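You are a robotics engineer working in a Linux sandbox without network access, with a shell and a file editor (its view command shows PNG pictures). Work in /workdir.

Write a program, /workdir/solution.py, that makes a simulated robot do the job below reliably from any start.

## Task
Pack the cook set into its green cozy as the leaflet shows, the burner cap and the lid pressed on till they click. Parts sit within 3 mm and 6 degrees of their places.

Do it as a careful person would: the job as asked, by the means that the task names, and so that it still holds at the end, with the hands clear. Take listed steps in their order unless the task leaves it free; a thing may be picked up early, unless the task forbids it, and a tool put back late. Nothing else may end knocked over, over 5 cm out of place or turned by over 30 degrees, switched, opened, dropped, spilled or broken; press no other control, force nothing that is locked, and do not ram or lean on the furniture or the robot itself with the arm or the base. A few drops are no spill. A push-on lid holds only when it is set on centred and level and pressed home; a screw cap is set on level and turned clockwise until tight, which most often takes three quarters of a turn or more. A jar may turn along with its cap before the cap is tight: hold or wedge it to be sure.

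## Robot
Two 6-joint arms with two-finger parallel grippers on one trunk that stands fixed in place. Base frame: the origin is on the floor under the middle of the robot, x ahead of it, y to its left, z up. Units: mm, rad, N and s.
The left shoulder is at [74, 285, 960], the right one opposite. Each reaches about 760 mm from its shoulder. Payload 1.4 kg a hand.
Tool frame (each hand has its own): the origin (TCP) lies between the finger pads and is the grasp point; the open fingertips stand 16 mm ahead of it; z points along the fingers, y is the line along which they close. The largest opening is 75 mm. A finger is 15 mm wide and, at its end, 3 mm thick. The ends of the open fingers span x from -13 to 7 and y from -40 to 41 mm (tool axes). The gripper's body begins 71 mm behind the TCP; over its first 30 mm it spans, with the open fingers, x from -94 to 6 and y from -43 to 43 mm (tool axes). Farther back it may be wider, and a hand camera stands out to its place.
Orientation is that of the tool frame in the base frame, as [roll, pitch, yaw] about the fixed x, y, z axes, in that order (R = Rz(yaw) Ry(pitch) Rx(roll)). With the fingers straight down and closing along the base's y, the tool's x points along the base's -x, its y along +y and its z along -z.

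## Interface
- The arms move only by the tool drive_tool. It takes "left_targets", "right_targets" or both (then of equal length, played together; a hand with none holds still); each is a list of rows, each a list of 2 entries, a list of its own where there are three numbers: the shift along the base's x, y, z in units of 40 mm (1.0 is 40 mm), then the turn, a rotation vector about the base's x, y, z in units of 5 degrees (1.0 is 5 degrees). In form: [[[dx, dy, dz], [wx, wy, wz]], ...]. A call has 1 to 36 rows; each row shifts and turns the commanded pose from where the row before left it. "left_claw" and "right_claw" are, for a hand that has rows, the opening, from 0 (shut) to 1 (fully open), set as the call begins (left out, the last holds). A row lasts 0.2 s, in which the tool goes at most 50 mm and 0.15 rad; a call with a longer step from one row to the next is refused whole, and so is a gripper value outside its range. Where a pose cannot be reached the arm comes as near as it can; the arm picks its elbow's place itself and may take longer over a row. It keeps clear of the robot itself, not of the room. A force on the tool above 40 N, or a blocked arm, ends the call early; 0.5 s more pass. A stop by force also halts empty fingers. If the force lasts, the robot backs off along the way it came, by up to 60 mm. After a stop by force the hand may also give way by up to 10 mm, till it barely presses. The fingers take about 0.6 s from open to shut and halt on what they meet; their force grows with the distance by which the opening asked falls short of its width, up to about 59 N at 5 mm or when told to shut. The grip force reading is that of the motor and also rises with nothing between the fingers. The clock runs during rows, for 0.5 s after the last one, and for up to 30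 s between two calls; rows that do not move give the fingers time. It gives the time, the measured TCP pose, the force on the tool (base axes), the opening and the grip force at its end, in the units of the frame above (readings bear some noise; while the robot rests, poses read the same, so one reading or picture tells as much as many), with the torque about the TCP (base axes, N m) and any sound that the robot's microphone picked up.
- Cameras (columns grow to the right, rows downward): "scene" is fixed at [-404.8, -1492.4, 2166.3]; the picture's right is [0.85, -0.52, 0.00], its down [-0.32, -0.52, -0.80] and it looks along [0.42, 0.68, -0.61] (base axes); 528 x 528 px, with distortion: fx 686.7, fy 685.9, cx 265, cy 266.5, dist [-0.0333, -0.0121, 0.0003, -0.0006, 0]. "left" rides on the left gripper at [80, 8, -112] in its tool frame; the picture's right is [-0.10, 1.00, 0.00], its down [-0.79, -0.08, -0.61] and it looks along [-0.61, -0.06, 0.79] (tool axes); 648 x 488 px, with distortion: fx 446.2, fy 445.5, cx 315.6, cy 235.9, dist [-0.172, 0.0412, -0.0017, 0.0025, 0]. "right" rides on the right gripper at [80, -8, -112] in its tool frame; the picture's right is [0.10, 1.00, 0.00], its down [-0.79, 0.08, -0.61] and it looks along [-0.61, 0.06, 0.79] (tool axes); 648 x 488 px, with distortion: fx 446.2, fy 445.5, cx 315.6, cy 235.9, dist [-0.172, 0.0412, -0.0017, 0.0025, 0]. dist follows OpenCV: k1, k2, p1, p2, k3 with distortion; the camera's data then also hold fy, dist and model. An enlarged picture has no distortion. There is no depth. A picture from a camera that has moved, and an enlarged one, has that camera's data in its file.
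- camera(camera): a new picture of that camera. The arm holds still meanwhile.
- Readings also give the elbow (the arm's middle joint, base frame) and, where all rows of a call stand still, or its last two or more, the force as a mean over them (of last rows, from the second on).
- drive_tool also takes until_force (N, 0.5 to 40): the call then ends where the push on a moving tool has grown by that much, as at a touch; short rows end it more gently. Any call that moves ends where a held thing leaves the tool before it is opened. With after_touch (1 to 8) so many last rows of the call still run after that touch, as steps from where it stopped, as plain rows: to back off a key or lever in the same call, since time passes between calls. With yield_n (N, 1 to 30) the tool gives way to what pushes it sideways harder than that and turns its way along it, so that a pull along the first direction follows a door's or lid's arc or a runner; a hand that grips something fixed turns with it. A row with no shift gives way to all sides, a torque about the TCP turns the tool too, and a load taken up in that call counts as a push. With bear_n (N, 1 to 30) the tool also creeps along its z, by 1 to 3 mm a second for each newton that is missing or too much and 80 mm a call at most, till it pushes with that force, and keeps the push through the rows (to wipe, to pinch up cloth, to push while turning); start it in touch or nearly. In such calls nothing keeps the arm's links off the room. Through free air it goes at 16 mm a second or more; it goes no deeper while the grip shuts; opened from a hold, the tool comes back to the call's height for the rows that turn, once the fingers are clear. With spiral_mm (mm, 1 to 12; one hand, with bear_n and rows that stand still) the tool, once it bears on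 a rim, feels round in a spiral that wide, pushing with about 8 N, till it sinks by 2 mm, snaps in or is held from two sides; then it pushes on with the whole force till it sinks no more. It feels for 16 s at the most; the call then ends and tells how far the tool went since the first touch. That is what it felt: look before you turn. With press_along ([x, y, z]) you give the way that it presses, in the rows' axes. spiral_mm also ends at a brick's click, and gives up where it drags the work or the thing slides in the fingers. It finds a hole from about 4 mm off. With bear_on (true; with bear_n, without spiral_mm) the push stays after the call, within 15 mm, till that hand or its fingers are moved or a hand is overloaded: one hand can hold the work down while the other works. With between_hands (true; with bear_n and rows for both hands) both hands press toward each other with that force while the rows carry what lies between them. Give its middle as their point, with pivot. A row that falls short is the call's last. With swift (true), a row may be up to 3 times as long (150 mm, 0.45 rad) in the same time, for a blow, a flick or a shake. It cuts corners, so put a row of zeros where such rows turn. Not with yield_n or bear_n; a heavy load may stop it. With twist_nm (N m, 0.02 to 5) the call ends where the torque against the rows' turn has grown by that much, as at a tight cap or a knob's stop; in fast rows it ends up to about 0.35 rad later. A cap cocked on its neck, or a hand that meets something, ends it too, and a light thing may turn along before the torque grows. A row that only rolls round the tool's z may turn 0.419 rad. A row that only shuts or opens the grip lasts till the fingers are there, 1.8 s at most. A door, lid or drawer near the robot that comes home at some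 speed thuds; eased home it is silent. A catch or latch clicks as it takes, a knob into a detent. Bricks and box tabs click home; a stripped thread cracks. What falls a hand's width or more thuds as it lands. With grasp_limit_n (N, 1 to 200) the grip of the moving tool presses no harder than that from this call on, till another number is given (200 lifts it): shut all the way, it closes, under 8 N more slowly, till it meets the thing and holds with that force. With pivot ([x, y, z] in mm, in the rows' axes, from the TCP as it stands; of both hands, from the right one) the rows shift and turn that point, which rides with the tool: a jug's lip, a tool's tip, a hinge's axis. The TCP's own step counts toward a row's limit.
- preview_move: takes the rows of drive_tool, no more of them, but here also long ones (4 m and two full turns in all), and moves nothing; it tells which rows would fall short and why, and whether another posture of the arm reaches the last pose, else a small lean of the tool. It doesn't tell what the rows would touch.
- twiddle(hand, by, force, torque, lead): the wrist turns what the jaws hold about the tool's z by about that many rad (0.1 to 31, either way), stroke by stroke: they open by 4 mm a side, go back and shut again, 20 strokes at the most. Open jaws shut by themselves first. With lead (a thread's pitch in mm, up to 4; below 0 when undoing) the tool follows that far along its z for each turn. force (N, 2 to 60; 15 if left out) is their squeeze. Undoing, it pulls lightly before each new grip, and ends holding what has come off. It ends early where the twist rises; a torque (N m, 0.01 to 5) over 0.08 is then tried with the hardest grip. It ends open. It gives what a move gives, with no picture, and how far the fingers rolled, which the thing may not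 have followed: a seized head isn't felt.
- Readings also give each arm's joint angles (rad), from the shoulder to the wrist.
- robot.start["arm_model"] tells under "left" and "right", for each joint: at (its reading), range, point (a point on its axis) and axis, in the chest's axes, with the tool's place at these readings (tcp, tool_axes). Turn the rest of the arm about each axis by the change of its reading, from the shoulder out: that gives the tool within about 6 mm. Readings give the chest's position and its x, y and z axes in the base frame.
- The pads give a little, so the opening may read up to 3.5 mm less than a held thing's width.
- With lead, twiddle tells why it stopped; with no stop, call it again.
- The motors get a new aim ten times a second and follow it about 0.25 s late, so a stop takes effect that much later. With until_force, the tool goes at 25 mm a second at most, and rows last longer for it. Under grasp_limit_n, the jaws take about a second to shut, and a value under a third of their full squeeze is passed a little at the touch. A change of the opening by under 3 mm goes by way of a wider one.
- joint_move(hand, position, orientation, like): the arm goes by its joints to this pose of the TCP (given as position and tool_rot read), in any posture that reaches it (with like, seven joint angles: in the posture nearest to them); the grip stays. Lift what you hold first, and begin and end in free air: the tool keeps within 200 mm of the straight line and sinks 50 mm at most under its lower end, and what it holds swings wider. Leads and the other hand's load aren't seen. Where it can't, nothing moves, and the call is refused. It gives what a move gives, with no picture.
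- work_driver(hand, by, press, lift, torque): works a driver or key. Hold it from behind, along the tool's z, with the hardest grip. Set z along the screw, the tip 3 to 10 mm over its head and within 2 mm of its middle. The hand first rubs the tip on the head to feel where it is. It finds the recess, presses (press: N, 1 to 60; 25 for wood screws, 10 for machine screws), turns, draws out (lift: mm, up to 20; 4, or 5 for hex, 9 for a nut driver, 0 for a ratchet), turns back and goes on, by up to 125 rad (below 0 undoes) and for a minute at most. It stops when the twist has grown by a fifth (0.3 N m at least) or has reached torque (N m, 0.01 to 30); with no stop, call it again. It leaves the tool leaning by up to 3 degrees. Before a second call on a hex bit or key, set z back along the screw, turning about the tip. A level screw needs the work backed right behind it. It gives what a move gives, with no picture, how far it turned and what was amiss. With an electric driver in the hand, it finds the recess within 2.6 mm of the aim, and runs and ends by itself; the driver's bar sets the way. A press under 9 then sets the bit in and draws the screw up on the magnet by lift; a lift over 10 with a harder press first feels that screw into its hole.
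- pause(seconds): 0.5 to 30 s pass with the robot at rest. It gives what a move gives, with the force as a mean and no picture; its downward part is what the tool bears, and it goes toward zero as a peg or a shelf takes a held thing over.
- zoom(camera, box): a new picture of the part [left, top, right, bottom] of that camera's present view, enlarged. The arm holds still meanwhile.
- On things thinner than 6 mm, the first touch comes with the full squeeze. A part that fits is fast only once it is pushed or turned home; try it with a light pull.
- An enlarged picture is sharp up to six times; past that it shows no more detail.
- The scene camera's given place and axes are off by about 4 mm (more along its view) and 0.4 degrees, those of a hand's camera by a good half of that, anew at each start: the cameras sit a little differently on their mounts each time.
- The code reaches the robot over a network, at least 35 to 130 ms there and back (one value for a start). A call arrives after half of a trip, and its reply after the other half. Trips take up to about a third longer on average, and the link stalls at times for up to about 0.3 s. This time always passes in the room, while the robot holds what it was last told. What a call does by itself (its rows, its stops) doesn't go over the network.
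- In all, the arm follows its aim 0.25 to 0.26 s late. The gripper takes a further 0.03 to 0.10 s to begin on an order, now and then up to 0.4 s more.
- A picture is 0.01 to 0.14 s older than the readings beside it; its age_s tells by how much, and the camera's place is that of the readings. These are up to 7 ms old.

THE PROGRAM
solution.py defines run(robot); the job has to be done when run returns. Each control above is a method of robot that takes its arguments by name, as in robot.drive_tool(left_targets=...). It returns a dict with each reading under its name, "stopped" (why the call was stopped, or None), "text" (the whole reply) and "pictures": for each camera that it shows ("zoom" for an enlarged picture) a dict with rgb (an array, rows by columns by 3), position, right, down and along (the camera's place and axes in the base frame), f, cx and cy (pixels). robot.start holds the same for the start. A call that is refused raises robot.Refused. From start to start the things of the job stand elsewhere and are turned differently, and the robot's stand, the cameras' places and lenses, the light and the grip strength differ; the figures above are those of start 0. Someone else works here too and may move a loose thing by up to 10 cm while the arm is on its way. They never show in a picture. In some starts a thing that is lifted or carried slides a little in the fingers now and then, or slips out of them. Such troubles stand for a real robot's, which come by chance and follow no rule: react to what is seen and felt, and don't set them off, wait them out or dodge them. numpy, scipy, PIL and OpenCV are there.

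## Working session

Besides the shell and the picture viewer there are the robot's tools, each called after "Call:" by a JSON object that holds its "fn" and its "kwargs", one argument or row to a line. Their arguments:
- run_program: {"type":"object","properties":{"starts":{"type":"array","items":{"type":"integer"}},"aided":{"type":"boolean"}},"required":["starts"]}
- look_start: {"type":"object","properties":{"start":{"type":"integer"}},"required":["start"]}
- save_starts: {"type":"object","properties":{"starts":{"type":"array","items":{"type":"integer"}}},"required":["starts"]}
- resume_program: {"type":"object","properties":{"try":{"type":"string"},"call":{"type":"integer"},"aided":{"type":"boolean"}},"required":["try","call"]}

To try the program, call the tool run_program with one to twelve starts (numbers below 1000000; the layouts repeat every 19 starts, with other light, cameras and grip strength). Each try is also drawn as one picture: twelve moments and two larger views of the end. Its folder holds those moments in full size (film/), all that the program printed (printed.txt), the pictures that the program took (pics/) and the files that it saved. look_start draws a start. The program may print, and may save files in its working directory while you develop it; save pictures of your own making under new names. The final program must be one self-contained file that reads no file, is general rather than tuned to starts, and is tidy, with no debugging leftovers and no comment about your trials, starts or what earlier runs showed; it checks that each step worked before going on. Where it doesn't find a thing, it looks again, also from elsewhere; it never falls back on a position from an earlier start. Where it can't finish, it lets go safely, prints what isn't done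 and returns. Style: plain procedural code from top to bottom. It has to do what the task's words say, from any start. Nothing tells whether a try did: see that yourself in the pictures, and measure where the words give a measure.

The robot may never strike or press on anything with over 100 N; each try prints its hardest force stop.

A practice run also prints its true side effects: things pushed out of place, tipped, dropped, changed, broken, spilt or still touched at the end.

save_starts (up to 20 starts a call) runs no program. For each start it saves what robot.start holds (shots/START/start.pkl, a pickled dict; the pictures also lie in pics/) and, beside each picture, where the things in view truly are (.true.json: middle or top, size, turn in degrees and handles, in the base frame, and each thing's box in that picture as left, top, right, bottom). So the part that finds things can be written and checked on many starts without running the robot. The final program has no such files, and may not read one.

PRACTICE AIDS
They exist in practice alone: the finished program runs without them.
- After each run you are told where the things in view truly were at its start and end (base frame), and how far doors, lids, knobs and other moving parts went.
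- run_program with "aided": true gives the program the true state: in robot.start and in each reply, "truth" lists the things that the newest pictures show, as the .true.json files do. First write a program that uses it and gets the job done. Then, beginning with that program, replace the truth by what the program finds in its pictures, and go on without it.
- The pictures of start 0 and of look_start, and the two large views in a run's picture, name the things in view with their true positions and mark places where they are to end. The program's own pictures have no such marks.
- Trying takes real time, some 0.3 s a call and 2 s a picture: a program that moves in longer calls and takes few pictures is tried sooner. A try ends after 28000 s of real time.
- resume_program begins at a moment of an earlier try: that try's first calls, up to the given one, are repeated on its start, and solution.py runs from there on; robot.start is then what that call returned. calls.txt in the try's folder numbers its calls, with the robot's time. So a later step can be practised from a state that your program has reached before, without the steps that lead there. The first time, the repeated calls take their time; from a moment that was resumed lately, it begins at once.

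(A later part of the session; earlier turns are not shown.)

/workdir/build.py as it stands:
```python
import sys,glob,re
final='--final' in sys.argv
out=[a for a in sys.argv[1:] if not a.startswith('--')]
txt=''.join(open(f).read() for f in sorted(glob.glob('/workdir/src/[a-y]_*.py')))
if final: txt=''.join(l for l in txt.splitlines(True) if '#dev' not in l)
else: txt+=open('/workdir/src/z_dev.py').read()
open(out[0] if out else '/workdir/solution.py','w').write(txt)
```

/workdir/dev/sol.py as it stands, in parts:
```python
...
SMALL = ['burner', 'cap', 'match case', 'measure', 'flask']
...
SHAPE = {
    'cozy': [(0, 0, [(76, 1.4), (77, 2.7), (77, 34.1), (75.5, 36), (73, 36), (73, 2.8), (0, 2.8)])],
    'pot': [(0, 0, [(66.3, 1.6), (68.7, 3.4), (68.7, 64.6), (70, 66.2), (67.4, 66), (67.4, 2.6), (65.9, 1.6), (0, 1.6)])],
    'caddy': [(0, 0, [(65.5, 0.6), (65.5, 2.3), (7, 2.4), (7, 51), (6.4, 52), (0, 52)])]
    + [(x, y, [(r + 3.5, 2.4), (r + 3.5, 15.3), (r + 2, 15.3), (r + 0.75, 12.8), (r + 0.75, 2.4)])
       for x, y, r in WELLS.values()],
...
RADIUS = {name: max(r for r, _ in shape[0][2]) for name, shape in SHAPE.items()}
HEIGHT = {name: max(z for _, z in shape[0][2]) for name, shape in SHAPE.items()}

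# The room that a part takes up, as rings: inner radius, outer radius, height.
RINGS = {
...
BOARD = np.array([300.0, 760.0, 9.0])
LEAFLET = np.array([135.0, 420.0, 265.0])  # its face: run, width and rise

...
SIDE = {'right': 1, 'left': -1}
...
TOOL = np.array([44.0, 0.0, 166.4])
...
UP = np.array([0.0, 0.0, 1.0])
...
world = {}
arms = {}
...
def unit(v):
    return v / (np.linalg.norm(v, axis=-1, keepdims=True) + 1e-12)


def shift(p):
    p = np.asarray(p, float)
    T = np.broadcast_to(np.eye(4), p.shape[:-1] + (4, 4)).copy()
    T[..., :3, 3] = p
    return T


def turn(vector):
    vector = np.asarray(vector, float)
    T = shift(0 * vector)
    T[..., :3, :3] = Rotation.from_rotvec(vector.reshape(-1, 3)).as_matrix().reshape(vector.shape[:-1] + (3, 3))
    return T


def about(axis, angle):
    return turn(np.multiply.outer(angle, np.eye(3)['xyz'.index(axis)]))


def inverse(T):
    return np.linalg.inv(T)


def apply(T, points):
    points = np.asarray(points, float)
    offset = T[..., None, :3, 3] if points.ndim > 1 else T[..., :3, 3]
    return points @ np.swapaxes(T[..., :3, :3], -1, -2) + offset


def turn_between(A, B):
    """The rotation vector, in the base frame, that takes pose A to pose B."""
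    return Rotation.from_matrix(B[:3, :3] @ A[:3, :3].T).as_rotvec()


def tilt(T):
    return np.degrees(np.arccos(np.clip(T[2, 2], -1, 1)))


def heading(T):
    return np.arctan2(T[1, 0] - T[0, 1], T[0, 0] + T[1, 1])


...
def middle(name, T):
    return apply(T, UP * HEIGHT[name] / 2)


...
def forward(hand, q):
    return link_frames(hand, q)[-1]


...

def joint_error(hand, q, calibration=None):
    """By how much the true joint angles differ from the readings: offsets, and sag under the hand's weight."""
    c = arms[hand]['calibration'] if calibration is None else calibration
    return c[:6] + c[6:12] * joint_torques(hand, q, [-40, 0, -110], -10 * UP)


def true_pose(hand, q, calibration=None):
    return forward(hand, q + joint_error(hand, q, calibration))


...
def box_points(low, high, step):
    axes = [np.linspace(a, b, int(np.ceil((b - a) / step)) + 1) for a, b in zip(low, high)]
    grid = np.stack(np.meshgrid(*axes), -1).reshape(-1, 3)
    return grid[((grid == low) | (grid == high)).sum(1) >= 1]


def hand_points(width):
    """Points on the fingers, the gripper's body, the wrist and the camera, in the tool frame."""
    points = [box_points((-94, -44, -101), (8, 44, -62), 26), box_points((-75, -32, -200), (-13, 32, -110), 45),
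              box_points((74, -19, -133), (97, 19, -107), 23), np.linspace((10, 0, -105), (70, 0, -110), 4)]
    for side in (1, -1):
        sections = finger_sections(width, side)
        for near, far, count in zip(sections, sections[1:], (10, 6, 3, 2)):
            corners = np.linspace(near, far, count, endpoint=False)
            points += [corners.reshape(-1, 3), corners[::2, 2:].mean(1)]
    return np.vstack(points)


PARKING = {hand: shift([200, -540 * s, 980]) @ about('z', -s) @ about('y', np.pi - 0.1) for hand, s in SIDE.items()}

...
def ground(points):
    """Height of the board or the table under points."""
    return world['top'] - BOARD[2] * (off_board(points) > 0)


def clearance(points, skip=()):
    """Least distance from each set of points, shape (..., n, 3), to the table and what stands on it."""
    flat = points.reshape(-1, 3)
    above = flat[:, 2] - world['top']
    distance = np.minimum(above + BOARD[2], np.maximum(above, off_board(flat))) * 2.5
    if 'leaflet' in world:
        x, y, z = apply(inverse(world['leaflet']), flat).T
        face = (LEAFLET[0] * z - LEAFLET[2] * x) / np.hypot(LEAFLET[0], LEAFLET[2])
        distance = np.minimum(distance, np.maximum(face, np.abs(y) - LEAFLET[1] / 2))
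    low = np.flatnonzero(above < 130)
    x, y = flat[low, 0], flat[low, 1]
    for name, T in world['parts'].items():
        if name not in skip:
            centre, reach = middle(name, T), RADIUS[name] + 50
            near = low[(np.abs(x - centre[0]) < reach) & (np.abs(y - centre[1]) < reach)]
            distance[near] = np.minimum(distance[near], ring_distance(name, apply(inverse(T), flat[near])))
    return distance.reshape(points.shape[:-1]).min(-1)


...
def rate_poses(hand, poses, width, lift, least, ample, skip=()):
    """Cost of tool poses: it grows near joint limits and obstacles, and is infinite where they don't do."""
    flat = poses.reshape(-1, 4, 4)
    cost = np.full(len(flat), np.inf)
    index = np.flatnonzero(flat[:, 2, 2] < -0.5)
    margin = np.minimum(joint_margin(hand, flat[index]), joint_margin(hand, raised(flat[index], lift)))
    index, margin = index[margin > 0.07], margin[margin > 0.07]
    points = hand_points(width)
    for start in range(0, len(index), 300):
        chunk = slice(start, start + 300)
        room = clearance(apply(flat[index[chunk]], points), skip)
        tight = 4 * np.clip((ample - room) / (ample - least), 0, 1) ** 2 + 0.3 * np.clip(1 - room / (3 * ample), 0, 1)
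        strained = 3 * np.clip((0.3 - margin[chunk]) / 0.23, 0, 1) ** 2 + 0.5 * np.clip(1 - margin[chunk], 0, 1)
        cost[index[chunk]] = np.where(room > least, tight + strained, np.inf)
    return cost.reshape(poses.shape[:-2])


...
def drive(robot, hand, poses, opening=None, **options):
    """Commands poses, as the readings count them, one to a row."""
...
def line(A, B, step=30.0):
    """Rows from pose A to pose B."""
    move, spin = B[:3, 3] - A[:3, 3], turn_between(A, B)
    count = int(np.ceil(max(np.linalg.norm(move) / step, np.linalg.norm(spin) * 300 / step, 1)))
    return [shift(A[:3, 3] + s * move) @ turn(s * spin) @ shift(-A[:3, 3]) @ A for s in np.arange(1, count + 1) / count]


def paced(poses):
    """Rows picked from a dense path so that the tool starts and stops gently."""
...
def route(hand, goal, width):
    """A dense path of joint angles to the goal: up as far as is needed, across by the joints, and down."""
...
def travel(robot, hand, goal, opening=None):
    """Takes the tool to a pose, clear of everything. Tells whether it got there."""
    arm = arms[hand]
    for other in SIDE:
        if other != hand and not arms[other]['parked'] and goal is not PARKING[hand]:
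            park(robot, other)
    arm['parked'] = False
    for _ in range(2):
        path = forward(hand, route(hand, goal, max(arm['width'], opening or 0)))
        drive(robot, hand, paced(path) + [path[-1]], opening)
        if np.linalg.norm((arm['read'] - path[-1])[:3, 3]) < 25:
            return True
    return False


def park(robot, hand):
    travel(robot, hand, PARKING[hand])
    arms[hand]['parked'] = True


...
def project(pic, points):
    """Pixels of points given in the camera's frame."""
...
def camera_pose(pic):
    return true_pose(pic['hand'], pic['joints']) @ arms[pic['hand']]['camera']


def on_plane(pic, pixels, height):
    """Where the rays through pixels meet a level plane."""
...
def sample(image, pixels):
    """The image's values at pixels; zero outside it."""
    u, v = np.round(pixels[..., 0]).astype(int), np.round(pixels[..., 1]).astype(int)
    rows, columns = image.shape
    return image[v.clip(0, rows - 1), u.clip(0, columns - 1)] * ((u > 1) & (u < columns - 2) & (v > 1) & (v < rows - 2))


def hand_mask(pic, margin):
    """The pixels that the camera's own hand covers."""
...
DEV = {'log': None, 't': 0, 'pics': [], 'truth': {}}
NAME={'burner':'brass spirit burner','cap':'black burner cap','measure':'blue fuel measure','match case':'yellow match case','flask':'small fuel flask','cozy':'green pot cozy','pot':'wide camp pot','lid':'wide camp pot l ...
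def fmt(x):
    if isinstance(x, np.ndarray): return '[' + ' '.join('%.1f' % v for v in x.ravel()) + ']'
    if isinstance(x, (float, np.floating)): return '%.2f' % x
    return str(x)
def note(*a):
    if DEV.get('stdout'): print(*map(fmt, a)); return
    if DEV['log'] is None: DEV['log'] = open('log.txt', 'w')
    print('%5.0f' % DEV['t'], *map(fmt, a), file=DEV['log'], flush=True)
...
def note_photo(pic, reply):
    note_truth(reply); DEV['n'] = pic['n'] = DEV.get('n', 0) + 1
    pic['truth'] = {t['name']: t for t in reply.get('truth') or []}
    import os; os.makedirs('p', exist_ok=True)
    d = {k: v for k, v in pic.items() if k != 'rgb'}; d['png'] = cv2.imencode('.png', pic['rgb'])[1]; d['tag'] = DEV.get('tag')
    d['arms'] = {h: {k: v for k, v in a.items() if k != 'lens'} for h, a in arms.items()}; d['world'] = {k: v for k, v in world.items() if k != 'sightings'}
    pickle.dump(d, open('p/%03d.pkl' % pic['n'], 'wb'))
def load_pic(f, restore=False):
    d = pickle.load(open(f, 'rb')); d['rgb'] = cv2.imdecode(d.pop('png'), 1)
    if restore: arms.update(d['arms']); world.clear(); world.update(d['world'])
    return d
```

```bash
cd /workdir
python3 - <<'E'
s=open('src/a_core.py').read()
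s=s.replace("PARKING = {hand: shift([200, -540 * s, 980]) @ about('z', -s) @ about('y', np.pi - 0.1) for hand, s in SIDE.items()}",
"PARKING = {hand: shift([290, y, 1000]) @ about('y', np.pi - 0.15) for hand, y in (('left', 350), ('right', -400))}")
s=s.replace("box_points((-75, -32, -200), (-13, 32, -110), 45),\n              box_points((74, -19, -133), (97, 19, -107), 23), np.linspace((10, 0, -105), (70, 0, -110), 4)]",
"box_points((-110, -66, -215), (22, 66, -150), 66),\n              box_points((74, -19, -133), (97, 19, -107), 23), np.linspace((10, 0, -105), (70, 0, -110), 4)]")
open('src/a_core.py','w').write(s)
s=open('src/b_plan.py').read()
s=s.replace("""    if 'leaflet' in world:
""","""    distance = np.minimum(distance, WORK_AREA - np.abs(flat[:, 1] - world['board'][1, 3]))
    if 'leaflet' in world:
""")
s=s.replace("""    index = np.flatnonzero(flat[:, 2, 2] < -0.5)
""","""    parked = PARKING['left' if hand == 'right' else 'right'][:3, 3]
    apart = np.linalg.norm((apply(flat, -TOOL) - parked)[:, :2], axis=1) > 190
    index = np.flatnonzero((flat[:, 2, 2] < -0.6) & apart)
""")
open('src/b_plan.py','w').write(s)
s=open('src/a_core.py').read()
s=s.replace("LEAFLET = np","WORK_AREA = 560.0  # the arms stay within this of the board's middle, to the left and right\nLEAFLET = np")
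open('src/a_core.py','w').write(s)
s=open('src/c_move.py').read()
a=s.index("    for _ in range(2):\n        path = forward"); b=s.index("def park")
s=s[:a]+"""    start = arm['command']
    path = forward(hand, route(hand, goal, max(arm['width'], opening or 0)))
    reply = drive(robot, hand, paced(path) + [path[-1]], opening)
    if reply['stopped']:
        passed = np.linalg.norm((path - arm['read'])[:, :3, 3], axis=1).argmin()
        drive(robot, hand, line(arm['command'], path[passed]) + paced([*path[passed::-1], start]))
    return not reply['stopped'] and np.linalg.norm((arm['read'] - path[-1])[:3, 3]) < 25


"""+s[b:]
open('src/c_move.py','w').write(s)
s=open('src/a_core.py').read()
s=s.replace("# The room that a part","""# Colours of a part, each with the heights between which it lies. The first one gives the part away.
PAINT = {
    'cozy': [('green', 0, 36)], 'pot': [('grey', 0, 66)], 'caddy': [('orange', 0, 52)],
    'burner': [('gold', 0, 38)], 'cap': [('dark', 0, 13.5)], 'measure': [('blue', 0, 42)],
    'match case': [('gold', 0, 40), ('grey', 41, 51)], 'flask': [('red', 40, 51), ('pale', 0, 39)],
    'lid': [('brown', 8, 25), ('grey', 0, 8)],
}

# The room that a part""")
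open('src/a_core.py','w').write(s)
E
cat > src/e_fit.py <<'E'


# ---------------------------------------------------------------- fitting a shape to a picture

def tones(pic):
    """Adds to a picture its logarithm, sharp and blurred, its colour classes and the pixels free of the hand."""
    if 'free' not in pic:
        log = np.log(pic['rgb'].astype(np.float32) + 20)
        pic['sharp'], pic['blurred'] = cv2.GaussianBlur(log, (0, 0), 0.8), cv2.GaussianBlur(log, (0, 0), 2.2)
        pic['free'] = ~hand_mask(pic, arms[pic['hand']]['mask margin'])
        a, b, light = chroma(pic, arms[pic['hand']]['cast'])
        grey = (np.abs(a - 0.02) < 0.16) & (b > -0.2) & (b < 0.22)
        red = (a > 0.4) & (b < 0.1 + 0.2 * a)
        pic['colour'] = {
            'green': (a < -0.15) & (b > 0.15), 'blue': (a < -0.08) & (a + b < -0.35) & (b < -0.15),
            'orange': (a > 0.38 + 0.25 * b) & (b > 0.1 + 0.2 * a), 'gold': (b > 0.5) & (a > 0) & (a < 0.38 + 0.25 * b),
            'brown': (a > 0.08 + 0.6 * b) & (a > 0.2) & (a < 0.7) & (b > 0.1), 'red': red, 'grey': grey,
            'pale': red | (np.abs(a - 0.04) < 0.16) & (np.abs(b - 0.05) < 0.25) & (light > np.median(light) - 0.45),
            'dark': (np.abs(a) < 0.3) & (np.abs(b) < 0.45) & (light < np.median(light[pic['free']]) - 0.45),
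            'wood': (np.abs(a - 0.19) < 0.12) & (np.abs(b - 0.33) < 0.15)}
    return pic


def chroma(pic, cast):
    """Red over green, green over blue and brightness, as logarithms."""
    red, green, blue = np.log(cv2.GaussianBlur(pic['rgb'], (0, 0), 0.8).astype(np.float32) + 6).transpose(2, 0, 1)
    return red - green - cast[0], green - blue - cast[1], (red + green + blue) / 3


def hidden(shape, points, eye):
    """Which points the shape hides from the eye; all in the shape's frame."""
    result = np.zeros(len(points), bool)
    dx, dy, dz = unit(eye - points).T + 1e-9
    for cx, cy, profile in shape:
        x, y, z = (points - [cx, cy, 0]).T
        for (r0, z0), (r1, z1) in zip(profile, profile[1:]):
            if abs(z1 - z0) < 0.25:
                t = (z0 - z) / dz
                r = np.hypot(x + t * dx, y + t * dy)
                result |= (t > 0.9) & (r > min(r0, r1)) & (r < max(r0, r1))
                continue
            slope = (r1 - r0) / (z1 - z0)
            r = r0 + slope * (z - z0)
            a, b, c = dx * dx + dy * dy - (slope * dz) ** 2, x * dx + y * dy - r * slope * dz, x * x + y * y - r * r
            square = b * b - a * c
            for t in (-b + np.sqrt(np.abs(square)) * [[1], [-1]]) / (a + 1e-12):
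                height = z + t * dz
                result |= (square > 1e-4) & (t > 0.7) & (height > min(z0, z1)) & (height < max(z0, z1))
    return result


def in_sight(pic, shape, T, points, others):
    """Which points of the shape at T the picture shows: not behind itself, the other shapes or the hand."""
    C, placed = camera_pose(pic), apply(T, points)
    index = np.flatnonzero(sample(tones(pic)['free'], project(pic, apply(inverse(C), placed))))
    for body, pose in [(shape, T), *others]:
        local = inverse(pose)
        index = index[~hidden(body, apply(local, placed[index]), apply(local, C[:3, 3]))]
    return index


def edges(shape, eye, step):
    """Points on the shape's circles and on its outline as the eye sees it, with their tangents."""
    points, tangents = [], []
    for cx, cy, profile in shape:
        for r, z in profile:
            if r > 0:
                a = np.linspace(0, 2 * np.pi, int(max(16, 2 * np.pi * r / step)), endpoint=False)
                points.append(np.c_[cx + r * np.cos(a), cy + r * np.sin(a), 0 * a + z])
                tangents.append(np.c_[-np.sin(a), np.cos(a), 0 * a])
        away, bearing = np.hypot(eye[0] - cx, eye[1] - cy), np.arctan2(eye[1] - cy, eye[0] - cx)
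        for (r0, z0), (r1, z1) in zip(profile, profile[1:]):
            cosine = (r0 + (r1 - r0) / (z1 - z0) * (eye[2] - z0)) / away if z1 - z0 > 2 else 1
            for a in bearing + np.arccos(cosine) * np.array([1, -1]) if abs(cosine) < 1 else []:
                ends = np.array([(cx + r * np.cos(a), cy + r * np.sin(a), z) for r, z in ((r0, z0), (r1, z1))])
                count = int(max(2, (z1 - z0) / step))
                points.append(np.linspace(*ends, 2 * count + 1)[1::2])
                tangents.append(np.tile(unit(ends[1] - ends[0]), (count, 1)))
    return np.vstack(points), np.vstack(tangents)


def scale_at(pic, point):
    """Pixels to the mm."""
    return pic['f'] / np.linalg.norm(camera_pose(pic)[:3, 3] - point)


def visible_edges(pic, shape, T, others):
    step = max(5 / scale_at(pic, T[:3, 3]), shape[0][2][1][0] / 40, 0.8)
    points, tangents = edges(shape, apply(inverse(T), camera_pose(pic)[:3, 3]), step)
    index = in_sight(pic, shape, T, points, others)
    return points[index], tangents[index], len(index) * step


def match_edges(pic, points, tangents, sigma):
    """For edge points in the camera's frame: their pixels and normals, how far along the normal the
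    picture's edge lies, and how sure that is. Edges count less the more sigmas they lie off."""
    pixels = project(pic, points)
    along = unit(project(pic, points + 0.1 * tangents) - pixels)
    normals = np.c_[-along[:, 1], along[:, 0]]
    image, step = (pic['blurred'], 1.5) if sigma > 4.5 else (pic['sharp'], 0.5)
    count = int((3 * sigma + 2) / step)
    offsets = step * np.arange(-count, count + 1)
    lines = (pixels[:, None] + normals[:, None] * offsets[:, None]).astype(np.float32)
    values = cv2.remap(image, lines[..., 0], lines[..., 1], cv2.INTER_LINEAR, borderMode=cv2.BORDER_REPLICATE)
    contrast = np.linalg.norm(values[:, 2:] - values[:, :-2], axis=2)
    before, peak, after = contrast[:, :-2], contrast[:, 1:-1], contrast[:, 2:]
    is_peak = (peak >= before) & (peak > after)
    at = is_peak * (offsets[2:-2] + step / 2 * (before - after) / np.minimum(before - 2 * peak + after, -1e-9))
    weight = is_peak * np.minimum(peak, 0.08) ** 2 * np.exp(-0.5 * (at / sigma) ** 2)
    total = weight.sum(1)
    return pixels, normals, (weight * at).sum(1) / (total + 1e-12), total / (total + 0.02 ** 2)


def fit(pic, shape, guess, spread, sigmas, others=()):
    """Moves a shape from the guess till its edges lie on the picture's. Spread tells how far off the guess
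    may be: across and in height (mm), in tilt and in heading (degrees). Sigmas go from coarse to fine."""
    to_camera, T = inverse(camera_pose(pic)), guess
    pivot = UP * max(z for _, z in shape[0][2]) / 2
    prior = np.r_[spread[0], spread[0], spread[1], np.radians([spread[2], spread[2], spread[3]])] ** -2.0
    for sigma in sigmas:
        points, tangents, _ = visible_edges(pic, shape, T, others)
        if len(points) < 8:
            break
        for _ in range(3):
            centre, placed = apply(T, pivot), apply(T, points)
            pixels, normals, offsets, weights = match_edges(
                pic, apply(to_camera, placed), tangents @ (to_camera @ T)[:3, :3].T, sigma)
            pull = np.stack([((project(pic, apply(to_camera, placed + 0.01 * axis)) - pixels) * normals).sum(1) * 100
                             for axis in np.eye(3)], 1)
            jacobian = np.c_[pull, np.cross(placed - centre, pull)]
            weights = weights * min(1, 120 / (weights.sum() + 1e-9)) / (0.6 * sigma) ** 2
            strayed = np.r_[centre - apply(guess, pivot), turn_between(guess, T)]
            change = np.linalg.solve(jacobian.T @ (jacobian * weights[:, None]) + np.diag(prior),
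                                     jacobian.T @ (weights * offsets) - prior * strayed)
            T = shift(centre + change[:3]) @ turn(change[3:]) @ shift(-centre) @ T
    return T


def narrowing(pic, T, off):
    """Sigmas for a guess that may be so many mm off."""
    start = np.clip(off * scale_at(pic, T[:3, 3]), 1.5, 24)
    return list(np.geomspace(start, 1, int(np.log(start) / np.log(1.6)) + 2)) + [1]


def edge_score(pic, shape, T, others=(), sigma=1.0):
    """The share of the shape's visible edges that the picture shows, and their length in mm."""
    points, tangents, length = visible_edges(pic, shape, T, others)
    if len(points) < 8:
        return 0.0, 0.0
    seen = inverse(camera_pose(pic)) @ T
    _, _, offsets, weights = match_edges(pic, apply(seen, points), tangents @ seen[:3, :3].T, sigma)
    return float((weights * np.exp(-0.5 * (offsets / sigma) ** 2)).mean()), length


def surface(name):
    """Points spread over a part's surface."""
    points, step = [], RADIUS[name] / 7
    for cx, cy, profile in SHAPE[name]:
        for (r0, z0), (r1, z1) in zip(profile, profile[1:]):
            length = np.hypot(r1 - r0, z1 - z0)
            k = np.arange(int(np.pi * (r0 + r1) * length / step ** 2) if length > 2 else 0)
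            s, a = 0.1 + 0.8 * (k + 0.5) / max(len(k), 1), 2.4 * k
            points.append(np.c_[cx + (r0 + s * (r1 - r0)) * np.cos(a), cy + (r0 + s * (r1 - r0)) * np.sin(a), z0 + s * (z1 - z0)])
    return np.vstack(points)


def colour_score(pic, name, T, others=()):
    """How well the picture shows the part's colours at T, and not all round it."""
    to_camera, points = inverse(camera_pose(pic)), surface(name)
    points = points[in_sight(pic, SHAPE[name], T, points, others)]
    pixels, shares = project(pic, apply(to_camera @ T, points)), []
    for colour, low, high in PAINT[name]:
        section = (points[:, 2] >= low) & (points[:, 2] <= high)
        if section.sum() > 2:
            shares.append(sample(pic['colour'][colour], pixels[section]).mean())
    if not shares:
        return 0.0
    spilt = 0.0
    if name in SMALL:
        outline = project(pic, apply(to_camera @ T, edges(SHAPE[name], UP * 500 + 1, 3)[0]))
        hull = cv2.convexHull(outline.astype(np.float32))[:, 0]
        ring = np.linspace(hull, np.roll(hull, -1, 0), 3, endpoint=False).reshape(-1, 2)
        ring += unit(ring - outline.mean(0)) * (2 + 2.5 * scale_at(pic, T[:3, 3]))
        spilt = sample(pic['colour'][PAINT[name][0][0]] & pic['free'], ring).mean()
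    return float(np.sqrt(np.mean(shares) * min(shares)) * (1 - spilt))


def likeness(pic, name, T, others=()):
    """From 0 to 1: how surely the picture shows the part at T."""
    score, length = edge_score(pic, SHAPE[name], T, others)
    return score * colour_score(pic, name, T, others) * min(1, length / (5 * RADIUS[name]))
E
cat > src/f_find.py <<'E'


# ---------------------------------------------------------------- finding things

def circle_votes(pic, radius, height, count):
    """Likely middles of a level circle at this height: each edge pixel votes one radius to either side."""
    image = tones(pic)['blurred' if scale_at(pic, on_plane(pic, [[324, 150]], height)[0]) > 2.5 else 'sharp']
    gx, gy = cv2.Sobel(image, -1, 1, 0), cv2.Sobel(image, -1, 0, 1)
    strongest = np.argmax(gx * gx + gy * gy, 2)[..., None]
    gx, gy = (np.take_along_axis(g, strongest, 2)[..., 0] for g in (gx, gy))
    v, u = np.nonzero(cv2.Canny((gx * 1000).astype(np.int16), (gy * 1000).astype(np.int16), 70, 140, L2gradient=True) * pic['free'])
    if len(u) == 0:
        return []
    pixels = np.c_[u, v].astype(float)
    points = on_plane(pic, pixels, height)[:, :2]
    along = unit(on_plane(pic, pixels + unit(np.c_[-gy[v, u], gx[v, u]]), height)[:, :2] - points)
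    across = radius * np.c_[-along[:, 1], along[:, 0]]
    centres = np.r_[points + across, points - across]
    weights = np.tile(np.linalg.norm(np.c_[points, np.full(len(u), height)] - camera_pose(pic)[:3, 3], axis=1), 2)
    votes, xs, ys = np.histogram2d(*centres.T, bins=[np.arange(150, 851, 2), np.arange(-700, 701, 2)], weights=weights)
    votes = cv2.GaussianBlur(votes, (0, 0), 1.5) - cv2.GaussianBlur(votes, (0, 0), 6)
    i, j = np.nonzero((votes == cv2.dilate(votes, np.ones((9, 9)))) & (votes > 0))
    return [np.array([xs[i[k]] + 1, ys[j[k]] + 1, height]) for k in np.argsort(-votes[i, j])[:count]]


def blobs(pic, colour, radius):
    """Pixels at the middles of the patches of a colour that are about as large as a disc of this radius."""
    mask = cv2.morphologyEx((tones(pic)['colour'][colour] & pic['free']).astype(np.uint8), cv2.MORPH_OPEN, np.ones((3, 3)))
    _, _, stats, centres = cv2.connectedComponentsWithStats(mask)
    found = []
    for area, pixel in sorted(zip(stats[1:, 4], centres[1:].tolist()), reverse=True):
        point = on_plane(pic, [pixel], world['top'] + 20)[0]
        if 0.2 < area / (np.pi * (radius * scale_at(pic, point)) ** 2) < 5 and in_work_area(point):
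            found.append(pixel)
    return found[:5]


def in_work_area(point):
    if 'leaflet' in world:
        x, y, _ = apply(inverse(world['leaflet']), point)
        if x > 30 and abs(y) < LEAFLET[1] / 2 - 10:
            return False
    return 170 < point[0] < 830 and abs(point[1] - world['board'][1, 3]) < WORK_AREA


def guesses(pic, name):
    """Poses at which the picture may show the part, a list for each likely spot."""
    spots = []
    if name not in SMALL or name == 'cap':
        radius, height = {'cozy': (75, 36), 'pot': (68.7, 66), 'caddy': (65.5, 2), 'lid': (71.5, 6), 'cap': (22, 9)}[name]
        for centre in circle_votes(pic, radius, world['top'] + height, 8):
            if in_work_area(centre):
                headings = np.arange(0, 360, 8) if name == 'caddy' else [0]
                spots.append([shift(centre - UP * height) @ about('z', np.radians(a)) for a in headings])
    if name in SMALL:
        colour, low, high = PAINT[name][0]
        for pixel in blobs(pic, colour, 10.5 if name == 'flask' else RADIUS[name]):
            spot = []
            attitudes = [np.eye(4)] + [about('z', a) @ about('y', np.pi / 2) for a in np.radians(np.arange(0, 360, 20))]
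            for R in attitudes + [about('y', np.pi)] * (name != 'cap'):
                marked = (low + high) / 2
                rise = RADIUS[name] if abs(R[2, 2]) < 0.5 else marked if R[2, 2] > 0 else HEIGHT[name] - marked
                floor = ground(on_plane(pic, [pixel], world['top'] + rise)[0])
                spot.append(shift(on_plane(pic, [pixel], floor + rise)[0]) @ R @ shift(-UP * marked))
            spots.append(spot)
    return spots


def search(pic, name, others=()):
    """The pose at which the picture most surely shows the part, and how surely."""
    ranked = []
    for spot in guesses(pic, name):
        colours = [colour_score(pic, name, T, others) for T in (spot[:1] if name == 'caddy' else spot)]
        sigma = 2.5 * scale_at(pic, spot[0][:3, 3])
        rated = [(colour * edge_score(pic, SHAPE[name], T, others, sigma)[0], T)
                 for T, colour in zip(spot, np.resize(colours, len(spot))) if colour > max(0.15, 0.6 * max(colours))]
        ranked += sorted(rated, key=lambda item: -item[0])[:4]
    best = (0.0, None)
    for _, guess in sorted(ranked, key=lambda item: -item[0])[:5]:
        T = fit(pic, SHAPE[name], guess, (15, 6, 15 if name in SMALL else 5, 15), narrowing(pic, guess, 4), others)
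        score = likeness(pic, name, T, others)
        if score > best[0]:
            best = (score, T)
    return best


def find_board(pics):
    """The place where a rectangle of the board's size covers the most wood."""
    best = (-np.inf, None)
    grid = np.stack(np.meshgrid(np.arange(100, 850, 3.0), np.arange(-750, 750, 3.0), [world['top']], indexing='ij'), -1)[:, :, 0]
    wood = seen = 0
    for pic in pics:
        pixels = project(pic, apply(inverse(camera_pose(pic)), grid))
        free = sample(tones(pic)['free'], pixels)
        wood, seen = wood + (free & sample(pic['colour']['wood'], pixels)), seen + free
    evidence = ((wood - 0.2 * seen) / np.maximum(seen, 1)).astype(np.float32)
    for angle in np.arange(-10, 10.1, 0.5):
        spin = cv2.getRotationMatrix2D((250, 125), angle, 1)
        cover = cv2.blur(cv2.warpAffine(evidence, spin, evidence.shape[::-1]), (int(BOARD[1] / 3) | 1, int(BOARD[0] / 3) | 1),
                         borderType=cv2.BORDER_CONSTANT)
        if cover.max() > best[0]:
            i, j = np.unravel_index(cover.argmax(), cover.shape)
            column, row = cv2.invertAffineTransform(spin) @ [j, i, 1]
            best = (cover.max(), shift(grid[0, 0] + [3 * row, 3 * column, 0]) @ about('z', -np.radians(angle)))
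    return best[1]


def find_leaflet(pics):
    """The middle of the leaflet's lower edge, behind the board: inside that edge and its sides it is brighter."""
    half, slope = LEAFLET[1] / 2, unit(LEAFLET * [1, 0, 1])
    rim = [(np.array([0, y, 0]), slope) for y in np.linspace(-half, half, 14)]
    rim += [(slope * s + [0, side * half, 0], np.array([0, -side, 0])) for side in (1, -1) for s in np.linspace(15, 150, 6)]
    probes = np.array([[point + 7 * inward, point - 7 * inward] for point, inward in rim]).reshape(-1, 3)
    x, y, angle = np.meshgrid(np.arange(150, 250, 5), np.arange(-160, 161, 6), np.radians(np.arange(-10, 11, 2)))
    poses = (world['board'] @ shift(np.stack([x, y, 0 * x - BOARD[2]], -1)) @ about('z', angle)).reshape(-1, 4, 4)
    score = 0
    for pic in pics:
        pixels = project(pic, apply(inverse(camera_pose(pic)) @ poses, probes))
        light = sample(cv2.GaussianBlur(tones(pic)['sharp'][..., 2], (0, 0), 4) * pic['free'], pixels).reshape(len(poses), -1, 2)
        score = score + ((light[..., 0] - light[..., 1]).clip(-0.3, 0.4) * (light > 0).all(-1)).sum(1)
    return poses[score.argmax()]


# ---------------------------------------------------------------- calibration

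def find_camera(pic):
    """Corrects the camera's place on its hand by the outline of the open fingers."""
    arm, half = arms[pic['hand']], pic['width'] / 2
    outer = [(6, 3.2, 14.5), (6, 4.4, 8), (6, 5.8, 0), (6, 8.1, -12), (6, 13.1, -24), (6, 18.2, -36)]
    inner = [(-4.4, 0.05, 15), (-13, 0.4, 8), (-21.1, 0.8, 0), (-29.4, 1.3, -10), (-37.9, 1.8, -20), (-46.7, 2.3, -30)]
    pieces = [(np.array(ends) + [0, half, 0]) * [1, side, 1] for side in (1, -1)
              for chain in (outer, inner, *[[(6, 0.6, 16), (6, 2.4, 16)]] * 2) for ends in zip(chain, chain[1:])]
    points = np.vstack([np.linspace(*ends, 6) for ends in pieces])
    tangents = np.vstack([np.tile(unit(ends[1] - ends[0]), (6, 1)) for ends in pieces])
    rotation = inverse(arm['mount'])[:3, :3]
    grey = tones(pic)['sharp'].mean(2)
    strength = cv2.GaussianBlur(np.hypot(cv2.Sobel(grey, -1, 1, 0), cv2.Sobel(grey, -1, 0, 1)), (0, 0), 1.5)
    offsets = np.stack(np.meshgrid(*[np.arange(-8, 8.1, 0.8)] * 3), -1).reshape(-1, 3)
    seen = apply(inverse(shift(offsets) @ arm['mount']), points[::2])
    offset = offsets[np.sqrt(sample(strength, project(pic, seen))).sum(1).argmax()]
    for sigma in (2, 1.5, 1, 1):
        pixels, normals, misses, weights = match_edges(
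            pic, apply(inverse(arm['mount']), points - offset), tangents @ rotation.T, sigma)

        def residuals(x):
            moved = project(pic, apply(inverse(arm['mount']), points - x)) - pixels
            return np.r_[((moved * normals).sum(1) - misses) * weights, 0.2 * x]

        offset = least_squares(residuals, offset, loss='soft_l1').x
    return offset


def find_cast(pics):
    """A camera's colour cast, from the wood of the board."""
    a, b, light = np.concatenate([np.array(chroma(pic, (0, 0))).reshape(3, -1) for pic in pics], 1)
    wood = (a > 0.03) & (a < 0.33) & (b > 0.17) & (b < 0.48) & (light > np.median(light))
    return np.array([np.median(a[wood]) - 0.17, np.median(b[wood]) - 0.31]) if wood.sum() > 1000 else np.zeros(2)


def add_sighting(pic, T, landmark=None, height=0.0):
    """Keeps a sighting of something that stands level at a height over the board, and on the landmark's spot."""
    world['sightings'].append((pic['hand'], pic['joints'], inverse(camera_pose(pic)) @ T, landmark, height))


def calibrate():
    """Finds the joint errors of both arms, and the board's height, that make all sightings agree."""
    spread = np.r_[np.radians([0.5, 3, 3, 3, 3, 3]), np.radians([0.01, 0.3, 0.3, 1, 1, 0.5])]
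    names = sorted({sighting[3] for sighting in world['sightings']} - {None})
    groups = {hand: [s for s in world['sightings'] if s[0] == hand] for hand in SIDE}

    def poses(x, k, hand):
        joints, seen = np.array([s[1] for s in groups[hand]]), np.array([s[2] for s in groups[hand]])
        return true_pose(hand, joints, x[12 * k:12 * k + 12] * spread) @ arms[hand]['camera'] @ seen

    def residuals(x):
        terms, spots = [x[:24], [(x[24] - world['top']) / 20]], {name: [] for name in names}
        for k, hand in enumerate(SIDE):
            for (_, _, seen, landmark, height), T in zip(groups[hand], poses(x, k, hand) if groups[hand] else []):
                trust = min(1, 300 / seen[2, 3]) ** 2
                terms += [trust * np.degrees(T[:2, 2]) / 0.4, [trust * (T[2, 3] - height - x[24]) / 1.2]]
                if landmark:
                    spots[landmark].append((trust, *T[:2, 3]))
        for spot in map(np.array, spots.values()):
            terms.append(((spot[:, 1:] - np.average(spot[:, 1:], 0, spot[:, 0] ** 2)) * spot[:, :1]).ravel() / 1.5)
        return np.concatenate(terms)

    start = np.r_[[arms[hand]['calibration'] / spread for hand in SIDE]].ravel()
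    x = least_squares(residuals, np.r_[start, world['top']], loss='soft_l1', f_scale=2, max_nfev=15).x
    for k, hand in enumerate(SIDE):
        arms[hand]['calibration'] = x[12 * k:12 * k + 12] * spread
    world['top'] = x[24]
    note('calib', len(world['sightings']), 'top', x[24], 'rms', np.sqrt((residuals(x)[25:] ** 2).mean()), *[np.degrees(a['calibration']) for a in arms.values()])  #dev
E
cat >> src/z_dev.py <<'E'
def draw(pic, items, k=1):
    im = cv2.resize(pic['rgb'][..., ::-1], None, fx=k, fy=k, interpolation=cv2.INTER_CUBIC)
    for shape, T, *o in items:
        X = visible_edges(pic, shape, T, o[0] if o else ())[0]
        for u in project(pic, apply(inverse(camera_pose(pic)) @ T, X)): cv2.circle(im, tuple(int(x) for x in ((u + .5) * k * 4 - 2)), 3, (255, 255, 0), -1, cv2.LINE_AA, 2)
    return im
def versus(name, T, truth=None):
    t = (truth or DEV['truth']).get(NAME[name])
    if not t or T is None: return 'no truth'
    s = fmt(middle(name, T) - t['centre']) + ' tilt %.1f/%d' % (tilt(T), t['tilt'])
    return s + (' yaw %.1f/%d' % (np.degrees(heading(T)), t['yaw']) if name == 'caddy' else '')
E
cat > dev/s1.py <<'E'
from sol import *
import glob,sys,time
DEV['stdout']=True
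def prepare(s,quiet=False):
    P=[load_pic(f) for f in sorted(glob.glob(f'../runs/010_start{s}/p/*.pkl'))]
    arms.update(P[0]['arms']); world.clear(); world.update(top=749.,parts={},board=shift([450,0,749]),sightings=[])
    tr={}; [tr.update(p['truth']) for p in P]
    for h,a in arms.items():
        mine=[p for p in P if p['hand']==h and p['tag']=='survey']
        a['cast']=find_cast(mine); a['mask margin']=2.0
        offs=np.array([find_camera(p) for p in mine]); a['camera']=shift(np.median(offs,0))@a['mount']
        for p in mine: p.pop('free')
        if not quiet: note(h,'cast',a['cast']*100,'cam',np.median(offs,0),'dev',np.abs(offs-np.median(offs,0)).max(1))
    o=[]
    for p in P:
        if p['tag'] in('survey','cozy'):
            sc,T=search(p,'cozy'); o.append('%.2f'%sc)
            if sc>.35: T=fit(p,SHAPE['cozy'],T,(30,30,10,10),(3,2,1,1)); add_sighting(p,T,'cozy'); p['cozy']=inverse(camera_pose(p))@T
    calibrate()
    if not quiet: note(*o); note(*[versus('cozy',camera_pose(p)@p['cozy'],tr) for p in P if 'cozy' in p][-6:])
    S=[p for p in P if p['tag']=='survey']
    world['board']=find_board(S); world['leaflet']=L=find_leaflet(S); lf=tr['cook set leaflet']
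    note('board',world['board'][:2,3]-tr['cook set board']['centre'][:2],np.degrees(heading(world['board'])),'leaflet',apply(L,[96,0,0])[:2]-lf['centre'][:2],np.degrees(heading(L))-90-lf['yaw'])
    return P,S,tr
if __name__=='__main__':
  for s in sys.argv[1:]:
    t0=time.time(); note('== start',s); P,S,tr=prepare(s); note('time',time.time()-t0)
    pickle.dump((dict(arms),dict(world)),open(f'/tmp/cal{s}.pkl','wb'))
E
python3 build.py dev/sol.py; cd dev; export OMP_NUM_THREADS=1 OPENBLAS_NUM_THREADS=1; (python3 s1.py 0 2 5 > /tmp/a.txt 2>&1 & python3 s1.py 7 9 11 > /tmp/b.txt 2>&1; wait); cat /tmp/a.txt /tmp/b.txt
```

```text
== start 0
right cast [0.6 -0.0] cam [0.3 1.4 -0.3] dev [0.2 0.1 0.1 0.1]
left cast [0.6 -2.4] cam [1.1 -2.5 -1.0] dev [0.1 0.0 0.0 0.1]
calib 12 top 747.66 rms 4.05 [-1.0 0.7 -1.1 2.3 -0.3 0.9 0.0 0.1 0.0 0.5 -0.3 -0.0] [0.9 -0.9 0.2 -0.6 1.9 0.1 -0.0 0.2 -0.0 0.3 -1.3 -0.0]
0.70 0.74 0.62 0.37 0.69 0.66 0.17 0.07 0.73 0.71 0.70 0.78 0.76 0.72
[-3.8 -2.1 -1.0] tilt 0.1/0 [-2.2 -4.0 -0.6] tilt 0.1/0 [-3.1 -4.5 -1.7] tilt 0.2/0 [-3.5 -3.6 -1.3] tilt 0.4/0 [-2.2 -3.5 -1.5] tilt 0.1/0 [0.5 -3.6 0.6] tilt 2.3/0
board [-5.8 -9.4] -0.50 leaflet [4.5 -12.2] -0.50
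time 6.46
== start 2
right cast [1.9 1.5] cam [-0.6 -1.4 2.3] dev [0.1 0.0 0.0 0.1]
left cast [3.1 1.5] cam [3.1 0.0 -1.8] dev [0.0 0.2 0.1 0.0]
calib 12 top 752.95 rms 1.33 [-0.5 -2.5 1.0 1.0 -2.8 0.6 0.0 0.3 0.1 0.5 -0.0 -0.0] [-1.5 -2.1 -0.0 3.8 -1.0 3.7 -0.0 0.4 0.0 0.3 -0.1 0.0]
0.59 0.63 0.73 0.70 0.73 0.67 0.00 0.00 0.76 0.71 0.71 0.78 0.75 0.73
[-10.2 6.1 5.3] tilt 0.1/0 [-9.5 4.3 4.1] tilt 0.2/0 [-9.2 5.7 3.8] tilt 0.3/0 [-9.9 3.4 4.2] tilt 0.1/0 [-10.6 3.7 5.4] tilt 0.2/0 [-12.0 2.7 5.0] tilt 0.2/0
board [-13.7 3.9] 0.50 leaflet [-5.1 8.2] -0.50
time 5.70
== start 5
right cast [-1.9 -7.1] cam [-4.7 0.2 2.9] dev [0.1 0.1 0.0 0.2]
left cast [-3.0 -5.9] cam [1.4 2.3 -3.7] dev [0.1 0.0 0.2 0.0]
calib 11 top 749.65 rms 1.34 [0.3 -0.6 -0.6 0.2 -0.4 -3.1 -0.0 0.2 -0.0 0.3 -0.7 -0.0] [0.0 -1.2 0.5 1.2 2.9 1.5 -0.0 0.2 0.1 0.9 0.1 -0.0]
0.79 0.78 0.17 0.82 0.68 0.68 0.00 0.07 0.67 0.78 0.73 0.86 0.84 0.84
[-5.8 8.4 0.8] tilt 0.9/0 [-2.6 6.7 0.3] tilt 0.6/0 [-2.5 6.6 2.1] tilt 2.5/0 [-2.6 4.6 0.5] tilt 0.4/0 [-4.2 6.5 0.7] tilt 0.4/0 [-4.3 6.1 1.3] tilt 0.2/0
board [-4.7 12.0] 1.00 leaflet [1.3 12.6] 1.00
time 5.08
== start 7
right cast [-1.9 -4.1] cam [3.2 0.3 -2.9] dev [0.3 0.1 0.1 0.1]
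left cast [-0.7 -5.3] cam [1.4 -0.1 -4.2] dev [0.0 0.2 0.1 0.0]
calib 12 top 743.67 rms 0.71 [-0.4 1.5 -0.8 2.3 1.6 0.9 -0.0 -0.0 0.0 0.4 -0.2 -0.0] [0.9 -0.8 0.8 -1.6 0.6 -0.6 0.0 0.2 0.1 -0.2 0.1 0.0]
0.72 0.74 0.77 0.71 0.75 0.77 0.00 0.00 0.79 0.76 0.79 0.83 0.80 0.79
[-3.6 -5.8 -5.2] tilt 0.1/0 [-1.8 -7.8 -5.1] tilt 0.2/0 [-0.8 -7.7 -5.5] tilt 0.3/0 [-1.8 -8.2 -5.6] tilt 0.4/0 [-1.8 -7.8 -4.6] tilt 0.2/0 [-1.3 -7.5 -5.2] tilt 0.2/0
board [-4.8 -8.8] -1.00 leaflet [8.5 -11.2] -1.00
time 6.20
== start 9
right cast [4.0 5.7] cam [1.0 1.7 3.6] dev [0.2 0.0 0.0 0.0]
left cast [-2.5 0.1] cam [-4.0 0.1 -2.5] dev [0.0 0.1 0.1 0.0]
calib 12 top 748.62 rms 1.31 [0.6 -2.6 2.1 -2.4 -0.1 -3.0 -0.0 0.3 0.1 -0.0 0.1 0.0] [-2.1 0.6 -0.8 2.7 -2.7 -0.5 0.0 0.1 -0.0 0.6 -0.0 0.0]
0.70 0.73 0.00 0.00 0.70 0.77 0.70 0.70 0.77 0.75 0.75 0.83 0.79 0.84
[-1.0 4.0 -0.0] tilt 0.1/0 [-1.8 2.7 -0.5] tilt 0.7/0 [-1.1 1.5 0.1] tilt 0.2/0 [-2.5 1.3 -0.7] tilt 0.1/0 [-1.1 1.0 0.5] tilt 0.2/0 [-1.4 2.2 -0.3] tilt 0.1/0
board [-2.0 1.0] 0.00 leaflet [6.0 4.0] 1.00
time 5.22
== start 11
right cast [-0.3 -0.5] cam [1.0 -2.4 -3.5] dev [0.2 0.0 0.1 0.0]
left cast [-2.5 -3.1] cam [3.2 1.7 -2.8] dev [0.1 0.2 0.0 0.0]
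calib 11 top 754.80 rms 1.29 [-1.8 -0.2 -1.1 3.9 1.4 -0.8 -0.0 0.1 0.1 1.5 0.0 -0.0] [2.0 -3.6 2.7 -4.6 -1.2 -3.1 -0.0 0.2 -0.0 -0.5 0.1 -0.0]
0.51 0.69 0.00 0.00 0.61 0.65 0.00 0.73 0.78 0.73 0.75 0.80 0.77 0.79
[-3.1 -12.9 6.4] tilt 0.7/0 [-2.8 -12.7 6.5] tilt 0.3/0 [-3.4 -12.0 6.7] tilt 0.6/0 [-1.3 -13.1 6.3] tilt 0.5/0 [-2.3 -13.4 3.4] tilt 0.3/0 [-0.4 -14.3 7.1] tilt 0.4/0
board [-6.8 -19.7] -2.50 leaflet [2.3 -29.6] -2.50
time 5.68
```

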